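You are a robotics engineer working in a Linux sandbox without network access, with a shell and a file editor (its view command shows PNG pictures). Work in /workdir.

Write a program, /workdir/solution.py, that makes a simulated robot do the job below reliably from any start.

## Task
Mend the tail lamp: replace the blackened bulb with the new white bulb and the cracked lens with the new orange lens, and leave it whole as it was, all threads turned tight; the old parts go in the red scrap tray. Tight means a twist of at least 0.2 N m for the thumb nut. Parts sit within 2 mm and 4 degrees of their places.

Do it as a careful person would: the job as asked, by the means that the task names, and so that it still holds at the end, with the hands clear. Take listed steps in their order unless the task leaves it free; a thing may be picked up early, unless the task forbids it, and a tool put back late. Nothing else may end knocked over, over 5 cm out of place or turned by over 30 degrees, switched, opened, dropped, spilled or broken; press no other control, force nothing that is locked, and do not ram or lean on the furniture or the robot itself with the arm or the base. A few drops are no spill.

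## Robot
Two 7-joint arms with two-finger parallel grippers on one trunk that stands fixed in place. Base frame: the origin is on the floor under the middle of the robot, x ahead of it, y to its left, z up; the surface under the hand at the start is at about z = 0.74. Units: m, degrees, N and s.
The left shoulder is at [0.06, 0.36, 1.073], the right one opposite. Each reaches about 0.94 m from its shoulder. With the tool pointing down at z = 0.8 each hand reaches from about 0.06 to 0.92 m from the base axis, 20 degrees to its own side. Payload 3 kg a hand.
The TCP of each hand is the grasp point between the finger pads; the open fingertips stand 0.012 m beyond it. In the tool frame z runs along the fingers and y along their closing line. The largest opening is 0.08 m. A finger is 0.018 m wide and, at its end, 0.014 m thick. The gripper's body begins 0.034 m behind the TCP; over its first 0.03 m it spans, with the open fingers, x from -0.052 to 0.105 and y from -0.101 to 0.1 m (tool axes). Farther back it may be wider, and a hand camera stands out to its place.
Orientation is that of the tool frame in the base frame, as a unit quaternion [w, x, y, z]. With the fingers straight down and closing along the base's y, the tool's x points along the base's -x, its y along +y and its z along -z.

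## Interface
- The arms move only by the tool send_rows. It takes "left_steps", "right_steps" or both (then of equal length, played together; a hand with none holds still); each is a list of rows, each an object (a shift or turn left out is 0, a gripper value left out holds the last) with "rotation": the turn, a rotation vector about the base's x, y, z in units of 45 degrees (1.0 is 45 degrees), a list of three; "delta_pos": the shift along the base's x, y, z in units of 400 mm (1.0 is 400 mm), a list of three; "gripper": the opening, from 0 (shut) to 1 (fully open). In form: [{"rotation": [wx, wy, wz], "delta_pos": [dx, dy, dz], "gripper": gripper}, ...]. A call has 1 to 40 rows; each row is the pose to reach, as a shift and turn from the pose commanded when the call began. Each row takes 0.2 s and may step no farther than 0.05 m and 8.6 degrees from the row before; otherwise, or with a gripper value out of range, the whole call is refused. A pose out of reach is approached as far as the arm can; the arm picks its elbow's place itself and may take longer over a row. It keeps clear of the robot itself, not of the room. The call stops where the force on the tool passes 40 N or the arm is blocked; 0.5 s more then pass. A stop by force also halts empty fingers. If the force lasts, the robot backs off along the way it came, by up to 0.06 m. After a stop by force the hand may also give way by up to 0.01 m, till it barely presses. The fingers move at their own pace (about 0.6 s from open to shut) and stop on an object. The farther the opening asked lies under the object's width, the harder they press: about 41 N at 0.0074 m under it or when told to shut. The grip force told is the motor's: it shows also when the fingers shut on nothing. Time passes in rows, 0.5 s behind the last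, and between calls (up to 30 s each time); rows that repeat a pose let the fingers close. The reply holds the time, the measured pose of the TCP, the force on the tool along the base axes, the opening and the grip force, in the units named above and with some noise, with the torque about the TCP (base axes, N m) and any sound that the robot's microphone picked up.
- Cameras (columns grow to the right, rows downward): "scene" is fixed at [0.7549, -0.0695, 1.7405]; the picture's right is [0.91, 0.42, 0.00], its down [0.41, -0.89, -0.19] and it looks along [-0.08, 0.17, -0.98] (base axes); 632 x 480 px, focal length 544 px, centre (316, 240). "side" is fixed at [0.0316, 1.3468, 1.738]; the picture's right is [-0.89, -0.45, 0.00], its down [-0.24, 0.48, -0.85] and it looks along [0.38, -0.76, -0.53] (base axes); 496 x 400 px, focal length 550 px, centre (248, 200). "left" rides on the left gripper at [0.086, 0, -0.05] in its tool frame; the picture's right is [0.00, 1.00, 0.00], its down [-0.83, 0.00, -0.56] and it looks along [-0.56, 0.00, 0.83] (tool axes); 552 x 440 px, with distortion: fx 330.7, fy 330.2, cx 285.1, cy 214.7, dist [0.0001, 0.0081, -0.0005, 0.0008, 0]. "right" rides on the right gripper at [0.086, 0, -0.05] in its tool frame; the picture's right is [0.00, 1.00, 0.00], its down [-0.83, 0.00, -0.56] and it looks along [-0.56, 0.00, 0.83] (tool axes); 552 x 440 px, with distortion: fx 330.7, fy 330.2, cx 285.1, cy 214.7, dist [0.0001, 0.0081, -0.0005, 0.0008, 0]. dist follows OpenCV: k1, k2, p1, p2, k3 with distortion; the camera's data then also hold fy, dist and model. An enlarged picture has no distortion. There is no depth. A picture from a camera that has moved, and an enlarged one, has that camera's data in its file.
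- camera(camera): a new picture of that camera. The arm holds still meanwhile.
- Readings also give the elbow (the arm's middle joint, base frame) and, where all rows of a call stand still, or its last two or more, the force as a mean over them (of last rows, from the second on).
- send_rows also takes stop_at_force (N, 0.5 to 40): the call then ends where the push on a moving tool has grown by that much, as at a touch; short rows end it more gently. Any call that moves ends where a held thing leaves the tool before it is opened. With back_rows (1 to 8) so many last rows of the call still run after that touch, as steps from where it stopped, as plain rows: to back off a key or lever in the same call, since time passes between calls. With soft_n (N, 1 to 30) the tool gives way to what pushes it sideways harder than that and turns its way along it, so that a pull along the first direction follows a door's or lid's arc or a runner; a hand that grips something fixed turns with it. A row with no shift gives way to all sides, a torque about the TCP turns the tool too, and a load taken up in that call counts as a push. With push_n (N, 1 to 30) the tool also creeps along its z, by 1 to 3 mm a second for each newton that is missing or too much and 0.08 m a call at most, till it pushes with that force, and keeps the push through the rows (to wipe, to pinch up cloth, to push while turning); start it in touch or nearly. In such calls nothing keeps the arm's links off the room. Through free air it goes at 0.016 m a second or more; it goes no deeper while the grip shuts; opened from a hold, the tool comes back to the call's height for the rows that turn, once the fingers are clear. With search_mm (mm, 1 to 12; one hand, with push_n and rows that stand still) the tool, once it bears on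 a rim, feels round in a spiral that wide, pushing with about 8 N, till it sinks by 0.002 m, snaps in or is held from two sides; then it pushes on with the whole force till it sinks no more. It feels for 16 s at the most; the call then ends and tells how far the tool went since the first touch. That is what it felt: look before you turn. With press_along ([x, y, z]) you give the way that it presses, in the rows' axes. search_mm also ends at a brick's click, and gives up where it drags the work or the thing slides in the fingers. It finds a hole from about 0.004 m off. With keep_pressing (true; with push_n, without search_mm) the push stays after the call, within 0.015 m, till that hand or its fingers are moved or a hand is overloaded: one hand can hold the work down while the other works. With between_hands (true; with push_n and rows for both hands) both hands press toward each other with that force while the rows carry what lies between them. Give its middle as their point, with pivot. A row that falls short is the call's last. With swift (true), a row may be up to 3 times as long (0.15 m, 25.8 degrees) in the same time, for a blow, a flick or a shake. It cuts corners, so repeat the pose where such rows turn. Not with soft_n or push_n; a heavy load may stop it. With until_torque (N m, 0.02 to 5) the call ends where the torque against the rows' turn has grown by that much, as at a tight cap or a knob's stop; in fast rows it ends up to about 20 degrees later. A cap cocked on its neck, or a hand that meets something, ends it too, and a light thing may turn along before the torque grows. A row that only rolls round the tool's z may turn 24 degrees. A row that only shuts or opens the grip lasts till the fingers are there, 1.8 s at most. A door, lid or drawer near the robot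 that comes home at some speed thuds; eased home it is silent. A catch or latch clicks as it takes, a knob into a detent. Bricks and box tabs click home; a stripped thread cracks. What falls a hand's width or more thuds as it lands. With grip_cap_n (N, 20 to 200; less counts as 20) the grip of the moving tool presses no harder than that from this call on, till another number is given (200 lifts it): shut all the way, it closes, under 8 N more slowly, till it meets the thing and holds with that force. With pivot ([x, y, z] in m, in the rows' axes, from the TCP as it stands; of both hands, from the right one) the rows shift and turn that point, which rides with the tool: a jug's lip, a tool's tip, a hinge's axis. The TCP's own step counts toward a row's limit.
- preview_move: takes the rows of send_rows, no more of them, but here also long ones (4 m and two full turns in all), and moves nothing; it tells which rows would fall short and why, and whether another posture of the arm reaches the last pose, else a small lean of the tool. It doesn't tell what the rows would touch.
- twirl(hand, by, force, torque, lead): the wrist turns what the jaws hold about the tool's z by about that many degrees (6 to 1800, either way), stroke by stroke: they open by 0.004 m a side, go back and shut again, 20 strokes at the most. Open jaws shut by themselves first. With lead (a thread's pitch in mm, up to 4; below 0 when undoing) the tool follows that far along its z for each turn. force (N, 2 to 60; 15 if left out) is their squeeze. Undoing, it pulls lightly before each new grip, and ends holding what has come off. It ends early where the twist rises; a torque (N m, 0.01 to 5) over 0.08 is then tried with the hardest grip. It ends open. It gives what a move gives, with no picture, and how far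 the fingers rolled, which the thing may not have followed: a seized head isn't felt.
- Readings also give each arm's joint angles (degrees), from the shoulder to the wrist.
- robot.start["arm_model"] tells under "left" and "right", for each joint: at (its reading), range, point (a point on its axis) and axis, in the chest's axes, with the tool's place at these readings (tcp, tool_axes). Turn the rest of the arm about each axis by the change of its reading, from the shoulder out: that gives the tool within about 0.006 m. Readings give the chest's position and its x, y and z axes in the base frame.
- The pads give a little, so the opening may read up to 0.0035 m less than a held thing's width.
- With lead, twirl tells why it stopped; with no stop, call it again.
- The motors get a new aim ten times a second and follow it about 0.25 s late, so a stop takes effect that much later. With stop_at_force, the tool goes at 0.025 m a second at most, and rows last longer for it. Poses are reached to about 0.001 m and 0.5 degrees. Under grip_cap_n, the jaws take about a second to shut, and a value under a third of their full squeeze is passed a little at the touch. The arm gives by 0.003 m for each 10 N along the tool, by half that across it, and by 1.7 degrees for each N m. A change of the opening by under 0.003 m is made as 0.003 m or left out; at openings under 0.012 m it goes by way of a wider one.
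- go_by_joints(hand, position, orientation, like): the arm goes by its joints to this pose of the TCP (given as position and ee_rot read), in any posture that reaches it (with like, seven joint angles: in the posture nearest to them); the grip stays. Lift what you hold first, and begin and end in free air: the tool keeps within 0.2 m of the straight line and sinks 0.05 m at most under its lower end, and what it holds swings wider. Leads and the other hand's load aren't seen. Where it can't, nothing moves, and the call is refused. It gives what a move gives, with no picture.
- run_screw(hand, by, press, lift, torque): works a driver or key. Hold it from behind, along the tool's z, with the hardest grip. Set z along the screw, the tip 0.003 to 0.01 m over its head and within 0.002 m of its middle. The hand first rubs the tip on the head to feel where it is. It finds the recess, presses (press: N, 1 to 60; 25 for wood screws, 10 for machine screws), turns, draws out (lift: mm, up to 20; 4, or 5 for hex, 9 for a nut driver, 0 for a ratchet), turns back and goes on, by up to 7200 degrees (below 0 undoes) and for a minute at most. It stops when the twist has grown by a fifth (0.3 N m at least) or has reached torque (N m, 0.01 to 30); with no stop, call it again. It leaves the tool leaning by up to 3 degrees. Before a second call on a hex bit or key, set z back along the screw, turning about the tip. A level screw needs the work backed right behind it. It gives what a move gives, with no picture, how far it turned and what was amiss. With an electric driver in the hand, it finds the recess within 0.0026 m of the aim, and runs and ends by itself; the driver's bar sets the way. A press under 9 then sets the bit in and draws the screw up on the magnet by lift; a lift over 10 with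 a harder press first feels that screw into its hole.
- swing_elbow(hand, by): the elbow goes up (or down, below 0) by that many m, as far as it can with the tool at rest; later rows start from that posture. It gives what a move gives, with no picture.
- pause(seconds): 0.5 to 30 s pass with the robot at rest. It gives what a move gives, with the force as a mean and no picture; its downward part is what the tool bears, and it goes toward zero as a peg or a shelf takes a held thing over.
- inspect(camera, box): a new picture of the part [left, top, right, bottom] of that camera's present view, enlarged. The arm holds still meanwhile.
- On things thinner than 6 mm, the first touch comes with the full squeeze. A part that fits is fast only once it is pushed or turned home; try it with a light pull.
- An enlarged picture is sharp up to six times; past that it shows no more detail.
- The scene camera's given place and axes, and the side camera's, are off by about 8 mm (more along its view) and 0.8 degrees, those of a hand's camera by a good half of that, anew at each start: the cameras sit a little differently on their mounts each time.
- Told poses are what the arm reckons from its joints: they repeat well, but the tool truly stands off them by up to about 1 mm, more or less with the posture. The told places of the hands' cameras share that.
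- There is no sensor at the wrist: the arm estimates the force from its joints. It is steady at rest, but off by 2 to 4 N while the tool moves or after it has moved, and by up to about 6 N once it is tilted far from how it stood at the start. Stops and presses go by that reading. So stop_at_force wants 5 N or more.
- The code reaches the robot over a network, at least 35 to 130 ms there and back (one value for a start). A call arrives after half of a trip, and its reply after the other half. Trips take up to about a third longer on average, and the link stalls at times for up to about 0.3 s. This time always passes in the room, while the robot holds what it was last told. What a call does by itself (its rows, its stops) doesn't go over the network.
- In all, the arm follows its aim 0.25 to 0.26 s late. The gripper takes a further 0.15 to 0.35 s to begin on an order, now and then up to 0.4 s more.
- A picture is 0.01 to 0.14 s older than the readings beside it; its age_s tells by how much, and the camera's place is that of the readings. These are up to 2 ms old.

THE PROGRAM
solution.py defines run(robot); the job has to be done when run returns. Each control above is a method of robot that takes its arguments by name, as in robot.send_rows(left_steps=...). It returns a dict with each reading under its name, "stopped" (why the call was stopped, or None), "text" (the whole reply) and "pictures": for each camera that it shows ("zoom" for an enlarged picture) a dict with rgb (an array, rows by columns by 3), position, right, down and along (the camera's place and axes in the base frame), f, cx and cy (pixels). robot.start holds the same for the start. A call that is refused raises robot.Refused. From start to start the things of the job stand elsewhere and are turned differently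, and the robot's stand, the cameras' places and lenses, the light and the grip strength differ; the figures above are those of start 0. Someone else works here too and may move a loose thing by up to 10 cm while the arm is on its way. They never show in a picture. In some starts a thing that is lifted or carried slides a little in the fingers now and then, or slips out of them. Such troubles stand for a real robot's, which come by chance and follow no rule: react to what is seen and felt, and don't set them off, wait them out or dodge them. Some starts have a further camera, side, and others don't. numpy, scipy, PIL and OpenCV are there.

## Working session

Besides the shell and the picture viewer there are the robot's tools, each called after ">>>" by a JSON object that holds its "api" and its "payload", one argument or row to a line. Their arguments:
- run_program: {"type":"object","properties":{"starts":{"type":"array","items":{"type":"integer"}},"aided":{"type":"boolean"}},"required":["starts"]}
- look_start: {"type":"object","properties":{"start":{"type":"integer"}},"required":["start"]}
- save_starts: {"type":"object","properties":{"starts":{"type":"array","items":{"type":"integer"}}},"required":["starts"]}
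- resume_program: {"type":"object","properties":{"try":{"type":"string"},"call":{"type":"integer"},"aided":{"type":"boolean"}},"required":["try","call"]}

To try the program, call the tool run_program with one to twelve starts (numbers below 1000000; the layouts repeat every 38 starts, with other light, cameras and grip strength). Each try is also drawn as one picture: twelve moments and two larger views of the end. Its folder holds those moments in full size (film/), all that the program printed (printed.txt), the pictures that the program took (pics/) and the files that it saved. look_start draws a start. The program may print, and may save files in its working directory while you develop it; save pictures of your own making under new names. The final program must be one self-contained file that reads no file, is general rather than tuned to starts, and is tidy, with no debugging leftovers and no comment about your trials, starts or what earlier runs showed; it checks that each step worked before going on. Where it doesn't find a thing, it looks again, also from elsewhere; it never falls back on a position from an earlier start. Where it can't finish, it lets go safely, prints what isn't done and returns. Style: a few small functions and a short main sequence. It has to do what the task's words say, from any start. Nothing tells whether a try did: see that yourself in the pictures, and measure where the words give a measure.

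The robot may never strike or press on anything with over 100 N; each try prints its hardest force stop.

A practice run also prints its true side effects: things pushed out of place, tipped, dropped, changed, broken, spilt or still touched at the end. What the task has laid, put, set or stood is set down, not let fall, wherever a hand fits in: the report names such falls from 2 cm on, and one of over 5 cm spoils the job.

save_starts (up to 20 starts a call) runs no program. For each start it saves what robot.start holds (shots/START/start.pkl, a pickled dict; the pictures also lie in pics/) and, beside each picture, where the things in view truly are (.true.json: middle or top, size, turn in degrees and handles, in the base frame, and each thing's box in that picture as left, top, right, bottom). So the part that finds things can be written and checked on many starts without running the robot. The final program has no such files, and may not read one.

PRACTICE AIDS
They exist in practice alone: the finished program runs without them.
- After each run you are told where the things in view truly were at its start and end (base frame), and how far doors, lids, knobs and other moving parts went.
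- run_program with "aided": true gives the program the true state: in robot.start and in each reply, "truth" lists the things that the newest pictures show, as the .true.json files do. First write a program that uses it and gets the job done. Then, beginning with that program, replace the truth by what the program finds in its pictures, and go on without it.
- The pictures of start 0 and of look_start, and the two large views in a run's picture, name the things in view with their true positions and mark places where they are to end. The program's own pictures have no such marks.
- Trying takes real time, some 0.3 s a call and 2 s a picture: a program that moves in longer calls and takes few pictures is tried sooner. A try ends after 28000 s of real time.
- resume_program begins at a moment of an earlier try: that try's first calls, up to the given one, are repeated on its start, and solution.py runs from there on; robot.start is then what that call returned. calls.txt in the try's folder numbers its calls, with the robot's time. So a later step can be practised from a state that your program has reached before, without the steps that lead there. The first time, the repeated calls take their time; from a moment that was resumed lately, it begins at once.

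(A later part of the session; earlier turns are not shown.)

```bash
cd /workdir && cat dev/p4.py
```

```text
# ---------------------------------------------------------------- the bench

SURVEY = {"left": [(0.58, 0.45, -20), (0.68, 0.33, -10), (0.56, 0.12, -22)],
          "right": [(0.62, -0.08, -10), (0.58, -0.35, -20)]}
LOW = 0.045
TIP_FROM = 25.0


def ranked(yaws, lean, costs):
    """Stances with their costs, the first yaw being the best."""
    return {(yaw, lean): costs + 0.01 * rank for rank, yaw in enumerate(yaws)}


class Bench:
    """What is known of the things on the table, and how the hands find, take and lay them."""

    def __init__(self, robot):
        readings = dict(robot.start)
        self.hands = self.left, self.right = Hand(robot, "left", readings), Hand(robot, "right", readings)
        self.left.other, self.right.other = self.right, self.left
        self.room, self.reserved, self.rounds = Room(), False, 0
        self.lamp = self.lamp_home = self.work_place = None
        self.tray = Part("scrap tray", [TRAY])
        self.nuts = [Part("thumb nut", NUTS, 0.0242, 0.0145, (x, 0, BEZEL_TOP), "lamp") for x in (-STUD, STUD)]
        self.bezel = Part("bezel", [BEZEL], 0.0565, 0.0138, (0, 0, FACE), "lamp")
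        self.old_lens = Part("cracked lens", lens_shapes("tan"), 0.0438, 0.025, (SOCKET, 0, LENS_SEAT), "lamp")
        self.new_lens = Part("new lens", lens_shapes("orange"), 0.0438, 0.025, (SOCKET, 0, LENS_SEAT))
        self.old_bulb = Part("blackened bulb", bulb_shapes("dark", 0.66), 0.024, 0.006, (SOCKET, 0, 0.037), "lamp")
        self.new_bulb = Part("new bulb", bulb_shapes("pale", 0.52), 0.024, 0.006, (SOCKET, 0, 0.037))
        self.parts = [*self.nuts, self.bezel, self.old_lens, self.new_lens, self.old_bulb, self.new_bulb]
        self.old_parts, self.bulbs = (self.old_lens, self.old_bulb), (self.old_bulb, self.new_bulb)
        for one, other in (self.nuts, self.bulbs, (self.old_lens, self.new_lens)):
            one.twin, other.twin = other, one

    def nearer_hand(self, point):
        return self.right if apart(point, self.right.shoulder) < apart(point, self.left.shoulder) + 0.05 else self.left

    def user(self, part):
        return self.nearer_hand(self.tray.pose) if part in self.old_parts else self.left

    def on_lamp(self, x, y=0.0, z=0.0):
        return placed(np.array([x, y, z]), self.lamp)

    def seat_of(self, part):
        return pose_at(self.on_lamp(*part.seat), self.lamp[3])

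    def lamp_solids(self):
        """The lamp as it should look now, its round parts first."""
        closed = self.bezel.place == "lamp"
        dome = [(0.023, BEZEL_TOP) if closed else (0.022, FACE)] + [(r, z + LENS_SEAT) for r, z in LENS_DOME]
        lenses = [0, -SOCKET] + [SOCKET] * ("lamp" in (self.old_lens.place, self.new_lens.place))
        solids = [(lathe(dome, x), 3) for x in lenses]
        for nut in self.nuts:
            stud = lathe([(0.0028, BEZEL_TOP if closed else FACE), (0.0028, 0.052)], nut.seat[0])
            solids.append((NUT_HEAD + nut.seat if nut.place == "lamp" else stud, 3))
        if closed:
            solids.append((BEZEL.solids[0][0] + FACE * UP, 1))
        else:
            solids += [(ring(0.0268, FACE, x), 1) for x in (SOCKET, 0, -SOCKET)]
            if len(lenses) == 2 and "lamp" in (self.old_bulb.place, self.new_bulb.place):
                solids.append((GLOBE + self.new_bulb.seat, 3))
        return solids + [(slab(0.248, 0.064, 0.01, FACE), 0)]

    def heights(self, *ignored):
        """The height of everything on the table but the ignored things, grown by a margin."""
        room = self.room
        things = [(part, part.outline(), part.shape.points[:, 2].max() + part.shape.rest)
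                  for part in [self.tray, *self.parts] if part.pose is not None and part.place in ("table", "tray")]
        things += [] if self.lamp is None else [("lamp", placed(LAMP_FOOT, self.lamp), LENS_TOP)]
        known = np.any([room.under(points, 0.012) for _, points, _ in things], 0) if things else np.False_
        heights = np.maximum(LOW * (room.past_edge(0.005) & ~room.bare & ~known), room.leaflet(known))
        for thing, points, height in things:
            if thing not in ignored:
                heights[room.under(points)] = max(height, 0.02)
                if thing is self.tray:
                    heights[room.under(placed(frame(0.14, 0.1, 0), thing.pose))] = 0.0
        return ndimage.maximum_filter(heights, 3)

    # ------------------------------------------------------------ getting about

    def travel(self, hand, point, yaw, lean=0.0, opening=None):
        """Goes to a pose or just above it, rising only as far as what lies on the way demands."""
        hand.other.retire()
        if hand.askew > 70 and hand.load is None:
            hand.retire()
        points = np.vstack([hand_points(max(hand.opening, opening or 0)), *hand.load_solids(1.0)])
        heights = np.maximum(ndimage.maximum_filter(self.heights(), 5), LOW - 0.008)
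        way = hand.way(point, yaw, lean, 0.03)
        lifts = [self.room.depths(heights, attitude(*row[3:]).apply(points) + row[:3]).max() + 0.011 for row in way]
        high = way + np.outer(ndimage.maximum_filter1d(np.maximum(lifts, 0), 3), [0, 0, 1, 0, 0])
        hand.follow(subdivided(np.vstack([way[0], high]), 0.045), opening)

    def cramp(self, hand, tcps, stance, points, heights):
        """How ill a stance suits each of these places: by reach, by what it would hit and by what is near."""
        body = tcps[:, None] + attitude(*stance).apply(points)
        return (0.3 * hand.strain(tcps, *stance) + 20 * self.room.overlap(heights, body)
                + 0.15 * np.tanh(4 * self.room.overlap(ndimage.maximum_filter(heights, 9), body)))

    def plan(self, hand, spots, stances, opening, heights):
        """Of these spots and stances, with their costs, the pair that is in reach and leaves the hand most room."""
        points = np.vstack([hand_points(opening), *(solid[::3] for solid in hand.load_solids(1.0))])
        choices = [(spots + hand.over_spot(attitude(*stance)), stance, cost) for stance, cost in stances.items()]
        totals = np.array([cost + self.cramp(hand, tcps, stance, points, heights) for tcps, stance, cost in choices])
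        if not (totals < 4).any():
            raise Trouble(f"the {hand.name} hand finds no room or doesn't reach")
        choice, spot = np.unravel_index(totals.argmin(), totals.shape)
        return choices[choice][0][spot], *choices[choice][1]

    # ------------------------------------------------------------ looking

    def look(self, hand):
        view = View(hand, hand.picture())
        self.room.note([view])
        return view

    def look_round(self):
        """Pictures of the whole table, each time from other places."""
        views, aside = [], 0.05 * bool(self.rounds) * unit(137 * self.rounds)
        self.rounds += 1
        for hand in self.hands:
            for x, y, lean in SURVEY[hand.name]:
                self.travel(hand, aside + [x, y, 1.12], 0.0, lean, 0.08)
                views.append(self.look(hand))
        return views

    def look_down(self, hand, point, yaw, height=0.92):
        self.travel(hand, hand.within_reach(at(point[:3] - 0.055 * unit(yaw), height)), yaw, opening=0.08)
        return self.look(hand)

    def find_lamp(self, views, near=None):
        """Takes the lamp's pose from the picture that it matches best."""
        roughs = [(view, find([view], LAMP, near, 0.16)) for view in views]
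        fits = [fit([view], self.lamp_solids(), rough, [0.008, 0.008, 0, 4, 0, 0])
                for view, rough in roughs if rough is not None]
        pose, _, matched = max(fits, key=lambda result: result[2], default=(None, None, 0.0))
        if matched < 0.42:
            raise Trouble("the lamp isn't to be seen")
        self.lamp = pose

    def track(self, view):
        """Refines the lamp's pose; tells whether it was where it had been."""
        pose, _, matched = fit([view], self.lamp_solids(), self.lamp, [0.003, 0.003, 0, 1.5, 0, 0])
        if matched > 0.55:
            self.lamp = pose
        return matched > 0.55

    def see_lamp(self, hand):
        for wide in (False, True, True):
            view = self.look_down(hand, self.lamp, hand.along(self.lamp))
            if self.track(view):
                return view
            try:
                self.find_lamp(*((self.look_round(), None) if wide else ([view], self.lamp)))
            except Trouble:
                continue
        raise Trouble("the lamp doesn't look as it should")

    def calibrate(self, hand, others):
        """Finds how the hand's camera truly sits, from four sides of the lamp."""
        point = hand.within_reach(at(self.lamp, 0.92), 0.74)
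        point[0] = min(point[0], 0.74)
        views = []
        for angle in (80, 0, -82, -164):
            self.travel(hand, point, hand.bearing(point) + angle * hand.side, opening=0.08)
            views.append(View(hand, hand.picture()))
        solids, mount_slack = self.lamp_solids(), [0.004] * 3 + [0.5] * 3
        pose, hand.mount, _ = fit(views, solids[:5], self.lamp, [0.008, 0.008, 0, 3, 0, 0], mount_slack,
                                  (24, 20, 16, 12, 8, 5, 3))
        pose, hand.mount, matched = fit(views + [view for view in others if view.hand is hand], solids, pose,
                                        [0.005, 0.005, 0, 3, 0, 0], mount_slack)
        if matched < 0.65:
            hand.mount = np.zeros(6)
            raise Trouble(f"the {hand.name} camera's pictures don't agree")
        self.lamp = pose
        return views

    def look_near(self, hand, part):
        """Looks for a part round the place where it was last; returns the picture that shows it, or None."""
        for angle in (0, -80 * hand.side):
            view = self.look_down(hand, part.pose, hand.bearing(part.pose) + angle, 0.95)
            if measure([view], part, part.pose, 0.02) or measure([view], part, part.pose, 0.2):
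                return view
        return None

    def locate(self, hand, part):
        """Finds a part on the table: near its last place, or else from all over and then from close by."""
        if part.pose is not None and (view := self.look_near(hand, part)):
            return view
        before = part.place, part.pose, part.shape
        for far_view in self.look_round():
            if measure([far_view], part) and (view := self.look_near(self.nearer_hand(part.pose), part)):
                return view
        part.place, part.pose, part.shape = before
        raise Trouble(f"the {part.name} isn't to be seen")

    def in_tray(self, part):
        """Looks into the tray for a part, and notes where it lies there."""
        view, (colour, marks) = self.locate(self.nearer_hand(self.tray.pose), self.tray), part.shape.round_marks[0]
        inside = grid(0.003 * np.arange(-22, 23), 0.003 * np.arange(-15, 16), [TRAY_FLOOR + min(part.shape.rest, 0.02)])
        spots = placed(inside, self.tray.pose)
        shares = share([view], colour, spots[:, None] + marks)
        if shares.max() > 0.38:
            part.place, part.pose = "tray", pose_at(spots[shares > 0.9 * shares.max()].mean(0))
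        return shares.max() > 0.38

    def search_lamp(self, part):
        """Looks from two sides for a part that has fallen on the lamp; returns the best match and its pose."""
        hand, shape, lowest = self.left, part.shapes[0], self.seat_of(part)[2]
        views = [self.look_down(hand, part.pose, hand.along(self.lamp) + angle, 0.9) for angle in (-50, 50)]
        (colour, marks), steps = shape.round_marks[0], 0.008 * np.arange(-4, 5)
        spots, best = at(part.pose, lowest) + grid(steps, steps, [0.0, 0.01, 0.02]), (0.0, None)
        slack = [0.004, 0.004, 0.004, 2 * bool(shape.period), 3, 3]
        for spot in spots[share(views, colour, spots[:, None] + marks) > 0.4]:
            pose, _, matched = fit(views, shape.solids, pose_at(spot, self.lamp[3]), slack)
            score = matched * share(views, colour, placed(marks, pose)) * (pose[2] > lowest - 0.005)
            if score > best[0]:
                best = score, np.r_[at(pose, max(pose[2], lowest)), pose[3:]]
        if best[0] and part in self.bulbs:
            colour, marks = part.shapes[1].turning_marks[0]
            best[1][3] = max(self.lamp[3] + np.arange(0, 360, 10),
                             key=lambda yaw: share(views, colour, placed(marks, pose_at(best[1], yaw))))
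        return best

    def observe(self, hand, part):
        """A close look at a part; tells whether it lies where it was thought to."""
        if part.place == "astray":
            return True
        view, before, shape = self.look(hand), part.pose, part.shape
        if part.place == "lamp":
            if not self.track(view):
                self.see_lamp(hand)
            part.pose = self.seat_of(part)
        elif not (measure([view], part, before, 0.015) or measure([view], part, before)):
            self.locate(hand, part)
            return False
        return part.shape is shape and in_place(part.pose, before, 0.006, 12 if shape.period else 360)

    # ------------------------------------------------------------ taking and laying

    def grips(self, hand, part):
        """The stances in which a part may be gripped, with their costs; what has tipped over isn't gripped askew."""
        outward, directed = hand.bearing(part.pose) + 180, part.shape.period
        if part.place in ("lamp", "astray"):
            return {(hand.along(part.pose), 0.0): 0.0}
        if part is self.bezel:
            return {(part.pose[3], 0.0): 0.0, (part.pose[3] + 180, 0.0): 0.0}
        ahead = part.pose[3] if directed else hand.along(self.lamp)
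        stances = {(ahead + angle, TIP_FROM): -0.4 for angle in range(0, 1 if directed else 360, 30) if part.lying}
        for angle in range(-180, 180, 10):
            askew, aside = abs(wrap(2 * angle)) / 2, wrap(ahead + angle - outward) * hand.side
            unsafe = 30 < askew < 80 if part in self.bulbs else askew > 15
            cost = 0.002 * askew + 2 * unsafe if directed else 0.0006 * abs(angle)
            for lean in (0, 15, 26, 36, 45, 54) if -25 < aside < 65 else (0,):
                stances[ahead + angle, -lean] = cost + 0.1 * (lean > 0) + 0.004 * lean
        return stances

    def reach_for(self, hand, part, stances=None, above=0.0):
        """Brings the open fingers round a part, following it if it has been moved; returns the stance."""
        if part.place == "lamp":
            part.pose = self.seat_of(part)
        opening = min(0.078, part.width + 0.018)
        for close_look in (True, True, True, False):
            heights = self.heights(part, "lamp" if part.place in ("lamp", "astray") else None)
            spots, choices = part.pose[None, :3] + (part.grip + above) * UP, stances or self.grips(hand, part)
            point, yaw, lean = self.plan(hand, spots, choices, opening, heights)
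            if part.lying and part in self.bulbs and abs(np.sin(np.radians(yaw - part.pose[3]))) > 0.6:
                opening = 0.075
                point, yaw, lean = self.plan(hand, spots, choices, opening, heights)
            self.travel(hand, point + 0.05 * UP, yaw, lean * (lean != TIP_FROM), opening)
            turned = yaw - part.pose[3]
            if (not close_look or self.observe(hand, part)) and apart(hand.pos, point) < 0.01:
                point = part.pose[:3] + (part.grip + above) * UP
                yaw = part.pose[3] + turned if part.shape.period else yaw
                self.lower(hand, point, yaw, lean, part.name)
                return yaw, lean
        raise Trouble(f"the hand doesn't get over the {part.name}")

    @staticmethod
    def lower(hand, point, yaw, lean, name):
        hand.settle(at(point, hand.pos[2]), yaw, lean)
        if hand.go(point + 0.002 * UP, yaw, lean, step=0.01, stop_at_force=8):
            raise Trouble(f"the hand met something on its way to the {name}")
        if np.linalg.norm(hand.pos - point) > 0.006:
            raise Trouble(f"the hand doesn't reach the {name}")
        hand.go(point, yaw, lean)

    def pick(self, hand, part):
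        stance, place = self.reach_for(hand, part), part.place
        hand.take(part, stance, 200 if part is self.bezel else 28, 0.022 if part in self.bulbs else 0.003)
        if place != "table" and hand.shift(0.02 * UP, 0.004, stop_at_force=8)["stopped"]:
            hand.load, part.place = None, place
            raise Trouble(f"the {part.name} doesn't come off")
        hand.shift(0.025 * UP)

    def set_down(self, hand, spots, stances, heights):
        part = hand.load
        point, yaw, lean = self.plan(hand, spots, stances, min(0.08, hand.opening + 0.016), heights)
        self.travel(hand, point + 0.02 * UP, yaw, lean)
        if not hand.go(point + 0.008 * UP, yaw, lean, step=0.01, stop_at_force=6):
            hand.touch_down(0.02)
        if hand.pos[2] > point[2] + 0.014:
            self.room.bare &= ~self.room.under(point[None], 0.04)
            raise Trouble(f"something is in the way of the {part.name}")
        part.pose = pose_at(at(hand.pos + hand.rot.apply(hand.hang), spots[0, 2] + part.shape.rest),
                            part.pose[3] + yaw - hand.load_stance[0])
        part.place = "table"
        hand.let_go()
        hand.back_off()

    def park(self, hand):
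        """Lays the load on a free spot near by; what has tipped over is stood up, or else laid so that it can be."""
        part, (held_yaw, lean) = hand.load, hand.load_stance
        heights = np.maximum(self.heights(), LOW * self.reserved)
        spots, costs = self.free_spots(hand, heights, 0.11 * (part.lying or part is self.new_bulb))
        if self.user(part) is not hand:
            costs += 3 * np.maximum(apart(spots.T, hand.other.shoulder) - 0.64, 0)
        yaws = (held_yaw if lean else hand.along(self.lamp)) + np.array([0, 25, -25, 50, -50, 80])
        stances, tipping = ranked(yaws, lean, costs), part.lying and lean == TIP_FROM
        if tipping:
            stances = ranked(hand.side * np.arange(-15, -200, -30), TIP_FROM - min(part.shape.tilt, 80), costs)
        elif part.lying:
            stances = {(held_yaw + angle, lean): costs + 0.0006 * abs(angle) + self.cramp(
                hand, spots + 0.015 * UP, (part.pose[3] + angle, TIP_FROM), hand_points(0.06), heights)
                for angle in range(-180, 180, 30)}
        elif part is self.bezel:
            heights = np.maximum(heights, 0.02 * ~self.room.past_edge(0.01))
        self.set_down(hand, spots, stances, heights)
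        if tipping:
            part.shape, part.pose[2] = part.shapes[0], TABLE + part.shapes[0].rest

    def free_spots(self, hand, heights, elbow_room):
        """Bare spots in easy reach, and their costs: near the hand and with so much room round them is best."""
        room = self.room
        reach = np.linalg.norm((room.cells - hand.shoulder)[..., :2], axis=2)
        costs = (0.5 * np.linalg.norm((room.cells - hand.pos)[..., :2], axis=2) + np.maximum(reach - 0.64, 0)
                 + 3 * np.maximum(elbow_room - room.CELL * ndimage.distance_transform_edt(heights == 0), 0))
        inside = (ndimage.minimum_filter(room.bare, 11) & (reach > 0.36) & (reach < 0.73))[::3, ::3]
        return room.cells[::3, ::3][inside], costs[::3, ::3][inside]

    def hand_over(self, part):
        """What lies too far off for the hand that needs it is laid nearer by the other hand."""
        hand = self.user(part)
        if part.place == "table" and apart(part.pose, hand.shoulder) > max(0.72, apart(part.pose, hand.other.shoulder)):
            self.pick(hand.other, part)
            self.park(hand.other)

    def hook_clear(self, hand, part):
        """Draws the bezel by its middle hole to where there is room to grip it, if there is none where it lies."""
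        heights = np.maximum(self.heights(part), 0.02 * ~self.room.past_edge(0.01))
        point, rim = at(part.pose, TABLE + FINGERTIP + 0.003), placed(frame(0.23, 0.045, 0.0), part.pose)
        shifts = grid(0.01 * np.arange(-12, 13), 0.01 * np.arange(-12, 13), [0.0])
        swept_over = sum(self.room.overlap(heights, rim + stage * shifts[:, None]) for stage in (0.4, 0.7, 1.0))
        costs = np.linalg.norm(shifts, axis=1) + (1 + 5 * swept_over) * shifts.any(1)
        goal, yaw, _ = self.plan(hand, point + shifts, ranked(part.pose[3] + np.array([0, 180]), 0.0, costs), 0.075, heights)
        if apart(goal, point) > 0.005:
            _, yaw, _ = self.plan(hand, point[None], ranked(yaw + np.array([90, -90, 45, -45]), 0.0, 0.0), 0.0, heights)
            self.travel(hand, point + 0.05 * UP, yaw, opening=0.0)
            self.lower(hand, point, yaw, 0.0, part.name)
            hand.go(goal + 0.012 * unit(heading(goal - point)), yaw, step=0.005, stop_at_force=8)
            part.pose[:2] = hand.pos[:2]
            hand.back_off()
            self.locate(hand, part)

    def fetch(self, part):
        """Takes a part upright in the left hand; what lies far off or tipped over is first set down well."""
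        self.hand_over(part)
        if part is self.bezel:
            self.hook_clear(self.left, part)
        for _ in range(5):
            self.pick(self.left, part)
            if not part.lying and self.left.load_stance[1] == 0:
                return
            self.park(self.left)
        raise Trouble(f"the {part.name} can't be taken upright")

    def offer(self, part, entry):
        """Lowers a part toward its seat till it touches; returns where the TCP stands once it is seated."""
        hand = self.left
        self.see_lamp(hand)
        self.fetch(part)
        yaw = hand.along(self.lamp)
        aside = 0.08 * (part is self.bezel) * unit(yaw - 90)
        self.travel(hand, self.on_lamp(*part.seat) + aside - attitude(yaw).apply(hand.hang) + 0.03 * UP, yaw)
        picture, lamp = hand.picture(), self.lamp
        skew = hand.check_hold(picture)
        if not self.track(View(hand, picture)):
            raise Trouble("the lamp has been moved")
        if aside.any() and in_place(self.lamp, lamp, 0.004, 2):
            self.lamp = lamp
        yaw = hand.along(self.lamp) - skew
        point = self.on_lamp(*part.seat) - attitude(yaw).apply(hand.hang)
        self.travel(hand, point + 0.03 * UP, yaw)
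        hand.settle(at(point, hand.pos[2]), yaw)
        if not hand.go(point + (entry + 0.005) * UP, yaw, step=0.01, stop_at_force=6):
            hand.settle(point + (entry + 0.005) * UP, yaw)
            hand.touch_down(entry + 0.009)
        return point

    def feel_in(self, part, entry):
        """Offers a round part, and feels for its way in if it bears on a rim; returns how far over its seat it is."""
        hand, point = self.left, self.offer(part, entry)
        if hand.pos[2] - point[2] > entry - 0.0035:
            hand.send([(np.zeros(3), np.zeros(3), None)] * 3, push_n=8, search_mm=4)
        return hand.pos[2] - point[2]

    def release(self, part):
        part.place, part.shape = "lamp", part.shapes[0]
        self.left.let_go()
        self.left.back_off()

    def feel_seated(self, part):
        """Touches the top of a part in the lamp, to be sure that it is there and all the way down."""
        hand, seat = self.left, self.seat_of(part)
        top = at(seat, placed(part.shape.points, seat)[:, 2].max() + FINGERTIP)
        hand.grip(0.0, grip_cap_n=20)
        hand.settle(at(top, hand.pos[2]), hand.along(self.lamp))
        hand.go(top + 0.016 * UP, hand.along(self.lamp))
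        hand.touch_down(0.024)
        over = hand.pos[2] - top[2]
        hand.shift(0.03 * UP)
        if over < -0.005:
            part.lose(seat)
        if not -0.005 < over < 0.0022:
            raise Trouble(f"the {part.name} doesn't sit in its place")

    def free_hands(self):
        """A load is laid down, anything else is let go."""
        for hand in reversed(self.hands):
            if hand.load is None:
                hand.let_go()
            if hand.pos[2] < 0.87:
                hand.back_off()
        for hand in self.hands:
            if hand.load:
                self.park(hand)

    def pick_askew(self, hand, part):
        """Takes a part that hangs askew on the lamp as it hangs, and turns it level as it rises."""
        point, yaw, tilt = placed(part.grip * UP, part.pose), hand.along(part.pose), np.r_[part.pose[4:], 0]
        self.travel(hand, point + 0.05 * UP, yaw, opening=0.075)
        hand.settle(point + 0.05 * UP, yaw)
        hand.shift(-0.005 * UP, spin=tilt)
        if hand.shift(point - hand.pos, 0.01, stop_at_force=8)["stopped"]:
            raise Trouble(f"the hand met something on its way to the {part.name}")
        hand.clasp(part.name, part.width, 200)
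        if hand.shift(0.012 * UP, 0.002, spin=-tilt, stop_at_force=10)["stopped"]:
            raise Trouble(f"the {part.name} doesn't come off")
        part.pose = pose_at(hand.pos - part.grip * UP, part.pose[3])
        hand.take(part, (yaw, 0.0), 200)
        hand.shift(0.025 * UP)

    def retrieve(self, part):
        """Looks for a fallen part on the lamp, in the tray and on the table; from the lamp it is taken down."""
        part.lose(part.pose)
        score, pose = self.search_lamp(part) if apart(part.pose, self.lamp) < 0.16 else (0.0, None)
        if score < (0.62 if part is self.bezel else 0.45):
            if part in self.old_parts and apart(part.pose, self.tray.pose) < 0.15 and self.in_tray(part):
                return
            with suppress(Trouble):
                self.locate(self.nearer_hand(part.pose), part)
                return
        if score < 0.36:
            raise Trouble(f"the {part.name} has fallen and isn't to be seen")
        part.place, part.pose, part.shape = "astray", pose, part.shapes[0]
        on_its_stud = part in self.nuts and apart(pose, self.seat_of(part)) < 0.005
        if not on_its_stud and part not in self.old_parts:
            askew = part is self.bezel and np.hypot(*pose[4:]) > 6
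            (self.pick_askew if askew else self.pick)(self.left, part)
            self.park(self.left)

    def recover(self):
        self.free_hands()
        for part in self.parts:
            if part.place in ("lost", "astray"):
                self.retrieve(part)
```

```bash
cd /workdir && cat dev/p5.py; cat dev/dbg.py dev/x3.py
```

```text
# ---------------------------------------------------------------- the steps

STROKE, STROKE_LEAD, THREAD = 80.0, 0.00022, 0.006
LAMP_GRIP = 0.0315


def survey(bench):
    views = bench.look_round()
    bench.find_lamp(views)
    for hand in reversed(bench.hands):
        views += bench.calibrate(hand, views)
    bench.room.note(views, afresh=True)
    for hand, part in ((bench.right, bench.tray), (bench.left, bench.new_lens), (bench.left, bench.new_bulb)):
        if not any(measure([view for view in views if view.hand is seer], part) for seer in (hand, hand.other)):
            bench.locate(hand, part)


def work_pose(bench):
    """The nearest pose of the lamp, by a free way, at which both hands can work on it."""
    room, lamp = bench.room, bench.lamp
    heights = np.maximum(bench.heights("lamp", bench.new_lens, bench.new_bulb), LOW * ~room.past_edge(0.01))
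    heights[room.under(placed(LAMP_FOOT, lamp), 0.008)] = 0.0
    roomy, leaflet = ndimage.maximum_filter(heights, 7), ndimage.distance_transform_edt(heights < 0.06) * room.CELL
    shifts = grid(0.015 * np.arange(-18, 9), 0.015 * np.arange(-16, 17), [0.0])
    best, goal = 3.0, None
    for yaw in [lamp[3], *range(-114, -65, 8)]:
        turned, centres = wrap(yaw - lamp[3]), lamp[:3] + shifts
        moved = np.linalg.norm(shifts, axis=1) + 0.001 * abs(turned)
        costs = moved + 0.03 * (moved > 0) + 2 * (abs(wrap(yaw + 90)) > 27)
        for stage in np.linspace(0.125, 1, 8):
            foot = lamp[:3] + stage * shifts[:, None] + turn(lamp[3] + stage * turned).apply(LAMP_FOOT)
            costs += 20 * room.overlap(heights, foot)
        costs += 0.3 * room.overlap(roomy, foot) * (moved > 0)
        for x in (-STUD, STUD):
            nuts = centres + x * unit(yaw) + 0.05 * UP
            costs += bench.left.strain(nuts, yaw) + 10 * np.maximum(0.135 - leaflet[room.index(nuts)], 0)
        costs += 0.5 * bench.right.strain(centres + SOCKET * unit(yaw) + 0.05 * UP, yaw + 180)
        if costs.min() < best:
            best, goal = costs.min(), pose_at(centres[costs.argmin()], yaw)
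    if goal is None:
        raise Trouble("there is no room to work on the lamp")
    return goal


def slide_lamp(bench, goal):
    """Takes the lamp by its sides and slides it over the table."""
    hand, offsets = bench.left, np.array([0.0, -0.03, 0.03, -0.06, 0.06, -0.085])
    bench.see_lamp(hand)
    yaw, grips = hand.along(bench.lamp), grid(offsets, [0.0], [LAMP_GRIP])
    end_yaw, heights = yaw + wrap(goal[3] - bench.lamp[3]), bench.heights("lamp")
    at_end = placed(grips, goal)[:, None] + attitude(end_yaw).apply(hand_points(0.08))
    costs = abs(offsets) + 0.3 * hand.strain(placed(grips, goal), end_yaw) + 10 * bench.room.overlap(heights, at_end)
    point, _, _ = bench.plan(hand, placed(grips, bench.lamp), {(yaw, 0.0): costs}, 0.08, heights)
    grip = turn(-bench.lamp[3]).apply(point - bench.lamp[:3])
    bench.travel(hand, point + 0.06 * UP, yaw, opening=0.08)
    if not bench.track(bench.look(hand)):
        raise Trouble("the lamp has been moved")
    bench.lower(hand, placed(grip, bench.lamp), hand.along(bench.lamp), 0.0, "lamp")
    hand.clasp("lamp", 0.064, 200, 0.005)
    hand.go(placed(grip, goal), end_yaw, step=0.005, stop_at_force=18)
    bench.lamp = pose_at(hand.pos - turn(goal[3] + hand.stance[0] - end_yaw).apply(grip), goal[3] + hand.stance[0] - end_yaw)
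    bench.lamp[2] = TABLE
    hand.let_go()
    hand.back_off(0.06)
    bench.see_lamp(hand)
    if not in_place(bench.lamp, goal):
        raise Trouble("the lamp didn't slide all the way")


def swept(bench, goal, margin):
    return bench.room.under(np.vstack([placed(LAMP_FOOT, pose) for pose in (bench.lamp, goal)]), margin)


def draw_lamp_near(bench):
    goal = work_pose(bench)
    if not in_place(bench.lamp, goal):
        bench.lamp_home = bench.lamp.copy() if bench.lamp_home is None else bench.lamp_home
        bench.reserved = swept(bench, goal, 0.025)
        for part in (bench.new_lens, bench.new_bulb):
            if part.place == "table" and bench.reserved[bench.room.index(part.outline())].any():
                bench.pick(bench.left, part)
                bench.park(bench.left)
        slide_lamp(bench, goal)
    bench.reserved, bench.work_place = False, bench.lamp.copy()


def strokes(hand, count, way, shut=0.021):
    """Turns a nut by short strokes, which keep the fingers off the lens beside it; way 1 undoes it."""
    rows = []
    for done in range(count):
        before, after = (way * STROKE_LEAD * k * UP for k in (done, done + 1))
        turns = [way * angle * UP for angle in np.linspace(0, STROKE, 5)]
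        rows += [(before, turns[0], shut)] + [(after, spin, shut) for spin in turns[1:]]
        rows += [(after, spin, 0.032) for spin in reversed(turns)]
    hand.send(rows, grip_cap_n=200)


def uncatch(hand, point, yaw):
    """A nut that has caught on the very start of its thread comes off only after a turn in."""
    hand.settle(point, yaw + STROKE / 2)
    strokes(hand, 4, -1)
    hand.settle(point - 4 * STROKE_LEAD * UP, yaw - STROKE / 2)
    for _ in range(2):
        strokes(hand, 4, 1)


def unscrew(bench, nut):
    hand, place = bench.left, nut.place
    if place not in ("lamp", "astray"):
        return
    bench.see_lamp(hand)
    yaw, _ = bench.reach_for(hand, nut)
    nut.pose[2] = TABLE + BEZEL_TOP + THREAD
    point = nut.pose[:3] + nut.grip * UP
    hand.grip(0.032)
    if place == "lamp":
        hand.settle(point - THREAD * UP, yaw - STROKE / 2)
        for shut in [0.017] + [0.021] * 7:
            strokes(hand, 4, 1, shut)
    for again in range(6):
        if again or place == "astray":
            uncatch(hand, point, yaw)
        hand.settle(point, yaw)
        hand.take(nut, (yaw, 0.0))
        if hand.lifts_freely(0.004, 0.02):
            return bench.park(hand)
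        nut.place, hand.load = place, None
        hand.go(point, yaw)
        hand.grip(0.032)
    raise Trouble("the thumb nut doesn't come off")


def take_off_bezel(bench):
    if bench.bezel.place == "lamp":
        bench.see_lamp(bench.left)
        bench.pick(bench.left, bench.bezel)
        bench.park(bench.left)


def scrap(bench, part):
    tray, hand = bench.tray, bench.user(part)
    if part.place == "tray":
        return
    bench.locate(hand, tray)
    if part.place == "lamp":
        bench.see_lamp(hand)
    bench.hand_over(part)
    bench.pick(hand, part)
    offsets = grid(np.linspace(-0.045, 0.045, 13), np.linspace(-0.024, 0.024, 7), [TRAY_FLOOR])
    costs = abs(abs(offsets[:, 0]) - 0.035)
    stances = {(hand.bearing(tray.pose), lean): costs + 0.03 + 0.001 * lean for lean in (10, 18)}
    stances.update(ranked(tray.pose[3] + np.array([0, 180, 90, -90]), hand.load_stance[1], costs))
    bench.set_down(hand, placed(offsets, tray.pose), stances, bench.heights())
    if not bench.in_tray(part):
        part.lose(part.pose)
        raise Trouble(f"the {part.name} isn't in the tray")


def loosen_bulb(bench):
    """The left hand pulls the old bulb out of its catch while the right hand holds the lamp down."""
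    left, right, bulb = bench.left, bench.right, bench.old_bulb
    if left.askew > 30:
        left.retire()
    view = bench.see_lamp(left)
    if share([view], "dark", placed(disc(0.009, 0.0) + bulb.seat, bench.lamp)) < 0.2:
        raise Trouble("the bulb under the cracked lens isn't the blackened one")
    yaw, lean = bench.reach_for(left, bulb, {(bench.lamp[3], 22.0): 0.0}, above=0.002)
    left.clasp(bulb.name, bulb.width, 35)
    start = left.pos
    right.go(bench.on_lamp(0.14, 0, 0.17), yaw + 180, 22, opening=0.0, grip_cap_n=30)
    right.go(bench.on_lamp(0.003, 0, LENS_TOP + 0.026), yaw + 180, 22, step=0.02, stop_at_force=10)
    if not right.touch_down(0.02) or abs(right.pos[2] - TABLE - LENS_TOP - 0.0145) > 0.004:
        raise Trouble("the right hand doesn't rest on the lamp")
    right.press(24, 0.003)
    before = left.push
    for _ in range(8):
        heard = left.shift(0.002 * UP, hold=1).get("heard")
        free = bool(heard) or (left.pos[2] > start[2] + 0.005 and left.push > before - 4)
        if free:
            break
    left.go(start + 0.003 * free * UP, yaw, lean)
    left.let_go()
    right.shift(0.025 * UP, 0.008)
    right.go(bench.on_lamp(0.14, 0, 0.17), yaw + 180, 22)
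    left.back_off()
    if not free:
        raise Trouble("the blackened bulb doesn't come out")


def fit_bulb(bench):
    hand, bulb = bench.left, bench.new_bulb
    point, yaw, hand.heard = bench.offer(bulb, 0.016), hand.along(bench.lamp), ""
    for angle in (180, 0, 90, -90):
        if hand.pos[2] > point[2] + 0.009:
            hand.go(at(hand.pos, point[2] + 0.02), yaw)
            hand.settle(point + 0.002 * unit(yaw + angle) + 0.02 * UP, yaw)
            hand.touch_down(0.024)
    if hand.pos[2] > point[2] + 0.009:
        raise Trouble("the new bulb doesn't find its socket")
    hand.shift(hand.press(32, 0.0015) * 0.0004 * UP)
    if "snap" not in hand.heard:
        raise Trouble("the new bulb doesn't snap home")
    bench.release(bulb)


def fit_lens(bench):
    if bench.feel_in(bench.new_lens, 0.006) > 0.0025:
        raise Trouble("the new lens doesn't go into its seat")
    bench.release(bench.new_lens)
    bench.feel_seated(bench.new_lens)


def fit_bezel(bench):
    hand, point = bench.left, bench.offer(bench.bezel, 0.024)
    for _ in range(3):
        if hand.pos[2] > point[2] + 0.0025:
            hand.wriggle(hand.along(bench.lamp))
            hand.touch_down(hand.pos[2] - point[2] + 0.004)
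    if hand.pos[2] > point[2] + 0.0025:
        raise Trouble("the bezel doesn't go down over the studs")
    bench.release(bench.bezel)


def tighten(hand, point, yaw):
    """One slow stroke with the hardest grip; tells whether the twist rose at once."""
    hand.settle(point, yaw + STROKE / 2)
    hand.clasp("thumb nut", 0.0242, 200)
    rows = [(np.zeros(3), -angle * UP, None) for angle in np.linspace(5, STROKE, 16)]
    stopped = hand.send(rows, until_torque=0.36)["stopped"]
    turned = wrap(yaw + STROKE / 2 - hand.stance[0])
    hand.grip(0.032)
    return "torque" in (stopped or "") and turned < 30


def screw_on(bench, nut):
    hand = bench.left
    unscrew(bench, nut)
    if bench.feel_in(nut, 0.014) > THREAD + 0.003:
        raise Trouble("the thumb nut doesn't find its stud")
    nut.place, hand.load = "lamp", None
    point, yaw = at(hand.pos, TABLE + BEZEL_TOP + nut.grip), hand.along(bench.lamp)
    hand.grip(0.032)
    hand.settle(point + THREAD * UP, yaw + STROKE / 2)
    for _ in range(6):
        strokes(hand, 4, -1)
    tight = any(tighten(hand, point, yaw) and tighten(hand, point, yaw) for _ in range(16))
    hand.settle(point, yaw)
    hand.back_off()
    bench.feel_seated(nut)
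    if not tight:
        raise Trouble("the thumb nut doesn't get tight")


def put_lamp_back(bench):
    bench.work_place, home = None, bench.lamp_home
    if home is not None and not (swept(bench, home, 0.0) & bench.room.under(bench.tray.outline())).any():
        slide_lamp(bench, home)


def clear_hands(bench):
    bench.free_hands()
    for hand in bench.hands:
        hand.retire()


def attempt(bench, task, step, *arguments):
    """Does a step, starting it afresh after trouble; tells whether it got done."""
    for again in range(7):
        try:
            if step is not clear_hands:
                if again:
                    bench.recover()
                if bench.work_place is not None and not in_place(bench.lamp, bench.work_place, 0.03, 12):
                    draw_lamp_near(bench)
            step(bench, *arguments)
            return True
        except Exception as trouble:
            print(f"Trying to {task}: {trouble}")
    return False


def run(robot):
    bench = Bench(robot)
    steps = [("find the things", survey),
             ("bring the lamp within reach", draw_lamp_near),
             *(("undo a thumb nut", unscrew, nut) for nut in bench.nuts),
             ("take off the bezel", take_off_bezel),
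             ("scrap the cracked lens", scrap, bench.old_lens),
             ("loosen the blackened bulb", loosen_bulb),
             ("scrap the blackened bulb", scrap, bench.old_bulb),
             ("fit the new bulb", fit_bulb),
             ("fit the new lens", fit_lens),
             ("put the bezel back", fit_bezel),
             *(("screw a thumb nut tight", screw_on, nut) for nut in bench.nuts),
             ("put the lamp back", put_lamp_back)]
    while steps and attempt(bench, *steps[0]):
        steps.pop(0)
    attempt(bench, "clear the hands", clear_hands)
    print("Not done: " + "; ".join(step[0] for step in steps) if steps else "The tail lamp is mended.")


# ================================================================ development logging
import sys as _sys, time as _time, pickle as _pickle
np.set_printoptions(precision=4, suppress=True, linewidth=220)
_S = {'truth': {}, 'pic': 0, 'bench': None, 'n': 0}
def _t(): return '%6.1f' % _S['bench'].left.readings['time']
def _truth(reply):
    for t in reply.get('truth') or []:
        if 'centre' in t:
            k = t['name']
            if 'nut' in k:
                _S['truth'].setdefault('nuts', []); _S['truth']['nuts'] = [x for x in reply['truth'] if 'nut' in x['name'] and 'centre' in x]
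            else: _S['truth'][k] = t
_send = Hand.send
def send(self, rows, **o):
    who = _sys._getframe(1); names = []
    while who and len(names) < 4: names.append(who.f_code.co_name); who = who.f_back
    names = [n for n in names if n not in ('follow', 'send', 'send2')][:3]
    try:
        r = _send(self, rows, **o); return r
    finally:
        r = self.readings
        st = (r.get('stopped') or '')
        if st or o or names[0] not in ('go', 'travel') or 'short' in r['text']:
            print(_t(), '#%d' % _S['n'], self.name[0], '<'.join(names), self.pos, np.round(self.stance, 1), 'F', r[self.name + '_force'], 'Tz', r[self.name + '_ft_torque'][2], 'w', self.opening, 'j3 %d' % r[self.name + '_joint angles'][2],
              st[:70], [l for l in r['text'].split('\n') if l.startswith(('heard', 'the left tool went')) or 'short' in l] or '')
Hand.send = send
_picture = Hand.picture
def picture(self):
    r = self.robot.camera(camera=self.name); _truth(r)
    _S.setdefault('log', []).append(dict(n=_S['n'], hand=self.name, pos=self.pos, quat=self.rot.as_quat(), w=self.opening, mount=self.mount.copy(), gain=self.gain, truth=r.get('truth'),
        lamp=_S['bench'].lamp, places=[(p.place, p.pose, p.shapes.index(p.shape)) for p in _S['bench'].parts], load=None if self.load is None else (_S['bench'].parts.index(self.load), self.hang, self.load_turn.as_quat())))
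    _pickle.dump(_S['log'], open('log.pkl', 'wb'))
    if self.load is not None:
        ts = [t for t in r.get('truth') or [] if t['name'] == _TN.get(self.load.name, self.load.name) and 'centre' in t]
        if ts:
            t = min(ts, key=lambda t: np.linalg.norm(t['centre'] - self.pos))
            print(_t(), '   held', self.load.name, 'true offset', np.round(1000 * self.rot.inv().apply(t['centre'] - self.pos), 1), 'hang', np.round(self.hang * 1000, 1), 'yaw', t['yaw'], round(self.stance[0]), 'tilt', t['tilt'])
    return r['pictures'][self.name]
Hand.picture = picture
_fit = fit
def fit(views, solids, pose, slack, *a, **k):
    out = _fit(views, solids, pose, slack, *a, **k)
    fr = _sys._getframe(1)
    if fr.f_code.co_name in ('best_fit', 'search_lamp'): return out
    return _note(fr, pose, out, a)
_best = best_fit
def best_fit(views, shape, pose):
    out = _best(views, shape, pose); _note(_sys._getframe(1), pose, (out[0], None, out[1]), ()); return out
_TN = {'lamp': 'tail lamp body', 'new lens': 'orange lens', 'new bulb': 'white bulb', 'bezel': 'chrome bezel', 'scrap tray': 'red scrap tray'}
def _note(fr, pose, out, a):
    who = fr.f_code.co_name
    part = fr.f_locals.get('part'); name = part.name if part else 'lamp'
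    tn = {'lamp': 'tail lamp body', 'new lens': 'orange lens', 'new bulb': 'white bulb', 'bezel': 'chrome bezel', 'scrap tray': 'red scrap tray'}.get(name, name)
    t = _S['truth'].get(tn)
    if 'nut' in tn and _S['truth'].get('nuts'): t = min(_S['truth']['nuts'], key=lambda t: apart(t['centre'], out[0]))
    print(_t(), '#%d' % _S['n'], '   fit', who, name, out[0][:3], np.round(out[0][3:], 1), 'm %.2f' % out[2], 'moved', np.round((out[0] - pose)[:3] * 1000, 1),
          ('ERR', np.round((out[0][:2] - t['centre'][:2]) * 1000, 1).tolist(), t['centre'][2], t['yaw'], t['tilt']) if t else '', out[1] if a else '')
    return out
_init = Bench.__init__
class _Counted:
    def __init__(s, robot): s._r = robot; s.start = dict(robot.start); s.Refused = robot.Refused
    def __getattr__(s, k):
        f = getattr(s._r, k)
        def g(**o):
            _S['calls'] += 1; r = f(**o); _S['n'] = _S['calls']
            if k == 'go_by_joints': print(_t(), '#%d' % _S['n'], 'by joints', o['hand'], _S['bench'].left.readings[o['hand'] + '_joint angles'], '->', r[o['hand'] + '_joint angles'], r['stopped'])
            return r
        return g
_S['calls'] = 0
def init(self, robot):
    robot = _Counted(robot)
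    if 'resume' in _S:
        _S['calls'] = _S['resume_call']; robot.start = robot.pause(seconds=0.5)
    _init(self, robot); _S['bench'] = self
    if 'resume' in _S:
        s = _pickle.loads(_S['resume']); _S['skip'] = s['step']
        self.room.bare = np.unpackbits(s['room'])[:self.room.bare.size].reshape(self.room.SIZE).astype(bool); self.lamp, self.lamp_home = s['lamp'], s['home']; self.work_place = s['lamp'].copy() if s['step'] > 1 else None
        for p, (place, pose, lying) in zip(self.parts + [self.tray], s['parts']): p.place, p.pose, p.shape = place, pose, p.shapes[int(lying)]
        for h, (gain, mount) in zip(self.hands, s['hands']): h.gain, h.mount = gain, mount
Bench.__init__ = init
_attempt = attempt
def attempt(bench, task, step, *a):
    print('=====', _t(), '#%d' % _S['n'], step.__name__, [getattr(x, 'name', x) for x in a])
    n = _S['n'] = _S['calls']
    robots = [h.robot for h in bench.hands]
    state = dict(room=np.packbits(bench.room.bare), lamp=bench.lamp, home=bench.lamp_home, parts=[(p.place, p.pose, p.shapes.index(p.shape)) for p in bench.parts + [bench.tray]],
                 hands=[(h.gain, h.mount) for h in bench.hands], step=_S.get('step', 0))
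    _pickle.dump(state, open('state_%02d_%d.pkl' % (state['step'], n), 'wb'))
    _S['step'] = state['step'] + 1
    if _S['step'] > _S.get('last', 99) + 1 and step.__name__ != 'clear_hands': return False
    if _S['step'] <= _S.get('skip', 0): return True
    return _attempt(bench, task, step, *a)
import builtins as _b
def print(*a, **k):
    with open('log.txt', 'a') as f:
        _b.print(*a, file=f)
        if isinstance(a[0], str) and a[0].startswith(('Trying', 'FORCED', 'Not done', 'The tail')): _b.print(*a)
        if isinstance(a[0], str) and a[0].startswith('Trying') and not isinstance(_sys.exc_info()[1], Trouble):
            import traceback; _b.print('CRASH', traceback.format_exc(), file=f); _b.print('CRASH')
_plan = Bench.plan
def plan(self, hand, spots, stances, opening, heights):
    im = np.uint8(np.clip(heights * 2500, 0, 255))[::-1, ::-1]
    try:
        r = _plan(self, hand, spots, stances, opening, heights); print(_t(), '   plan', _sys._getframe(1).f_code.co_name, r[0], round(r[1], 1), r[2]); return r
    except Trouble:
        cv2.imwrite('heights%d.png' % _S['n'], im); raise
Bench.plan = plan
_wp = work_pose
def work_pose(bench):
    cv2.imwrite('heights.png', np.uint8(np.clip(bench.heights() * 2500, 0, 255))[::-1, ::-1])
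    g = _wp(bench); print('   work pose', bench.lamp, '->', g); return g

_DROP = {(0.53, 0.29, 1.02): 0.018, (0.46, 0.31, 0.99): 0.018, (0.56, 0.35, 1.01): 0.04, (0.55, 0.3, 1.01): 0.04, (0.4695, 0.399, 1.0519): -1, (0.4527, 0.3201, 1.043): -1}
_send2 = Hand.send
def send2(self, rows, **o):
    r = _send2(self, rows, **o); b = _S['bench']
    if 'drop' not in _S:
        _S['drop'] = next((v for k, v in _DROP.items() if np.linalg.norm(np.array(k) - self.robot.start['left_position']) < 0.01), None); _S['dropped'] = set()
    if _S['drop'] and self.load is not None and (self.load, _S['step']) not in _S['dropped'] and _S['step'] > 2:
        p, seat = self.pos + self.rot.apply(self.hang), b.seat_of(self.load)
        low = (self.pos + self.rot.apply(np.vstack(self.load_solids(1.0))))[:, 2].min() - TABLE
        if (0.015 < low < 0.034 and apart(p, seat) > 0.05) if _S['drop'] < 0 else apart(p, seat) < 0.006 and p[2] - seat[2] > min(_S['drop'], 0.025 if _S['step'] > 8 or 'nut' in self.load.name else 1):
            _S['dropped'].add((self.load, _S['step'])); print('FORCED DROP', self.load.name, round(p[2] - seat[2], 3))
            _send2(self, [(np.zeros(3), np.zeros(3), self.opening + 0.005)] * 3); self.shift(0.03 * UP)
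            lost, self.load = self.load, None; lost.lose(self.pos); raise Trouble('dropped on purpose')
    return r
Hand.send = send2
_sl = Bench.search_lamp
def search_lamp(self, part):
    r = _sl(self, part); tn = _TN.get(part.name, part.name); t = _S['truth'].get(tn) or min(_S['truth']['nuts'], key=lambda t: apart(t['centre'], part.pose))
    print('SEARCHED', part.name, r, 'seat', self.seat_of(part)[:3], 'true', t['centre'], t['yaw'], t['tilt']); return r
Bench.search_lamp = search_lamp
```

```bash
cd /workdir && ls runs/034_start7/ | head -40; cat tmp/lg.sh; grep -n "=====\|FORCED\|Trying" runs/034_start7/log.txt | sed -n 1,60p | cut -c1-160
```

```text
calls.txt
film
film.png
heights.png
heights341.png
heights345.png
heights349.png
heights353.png
heights357.png
log.pkl
log.txt
pics
printed.txt
solution.py
state_00_0.pkl
state_01_35.pkl
state_02_50.pkl
state_03_79.pkl
state_04_111.pkl
state_05_134.pkl
state_06_155.pkl
state_07_183.pkl
state_08_206.pkl
state_09_268.pkl
state_10_314.pkl
state_11_357.pkl
#!/bin/sh
# lg.sh RUN FROM TO : compact log between two patterns
sed -n "/$2/,/$3/p" /workdir/runs/$1/log.txt | sed 's/  */ /g; s/stopped in row/STOP/; s/the force on the tool changed by as muc.*/touch/' | cut -c1-${4:-190}
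1:=====    0.0 #0 survey []
13:=====   57.9 #35 draw_lamp_near []
24:=====   80.3 #50 unscrew ['thumb nut']
46:=====  206.1 #79 unscrew ['thumb nut']
68:=====  336.9 #111 take_off_bezel []
78:FORCED DROP bezel -0.02
80:Trying to take off the bezel: dropped on purpose
85:=====  371.8 #134 scrap ['cracked lens']
100:=====  403.7 #155 loosen_bulb []
120:=====  448.2 #183 scrap ['blackened bulb']
136:=====  485.0 #206 fit_bulb []
144:FORCED DROP new bulb 0.0
147:Trying to fit the new bulb: dropped on purpose
185:=====  571.1 #268 fit_lens []
192:FORCED DROP new lens 0.003
195:Trying to fit the new lens: dropped on purpose
216:=====  628.6 #314 fit_bezel []
225:Trying to put the bezel back: the bezel has slid in the fingers
230:Trying to put the bezel back: the bezel slipped out of the fingers
237:Trying to put the bezel back: the left hand finds no room or doesn't reach
241:Trying to put the bezel back: the left hand finds no room or doesn't reach
245:Trying to put the bezel back: the left hand finds no room or doesn't reach
249:Trying to put the bezel back: the left hand finds no room or doesn't reach
253:Trying to put the bezel back: the left hand finds no room or doesn't reach
254:=====  674.6 #357 clear_hands []
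```

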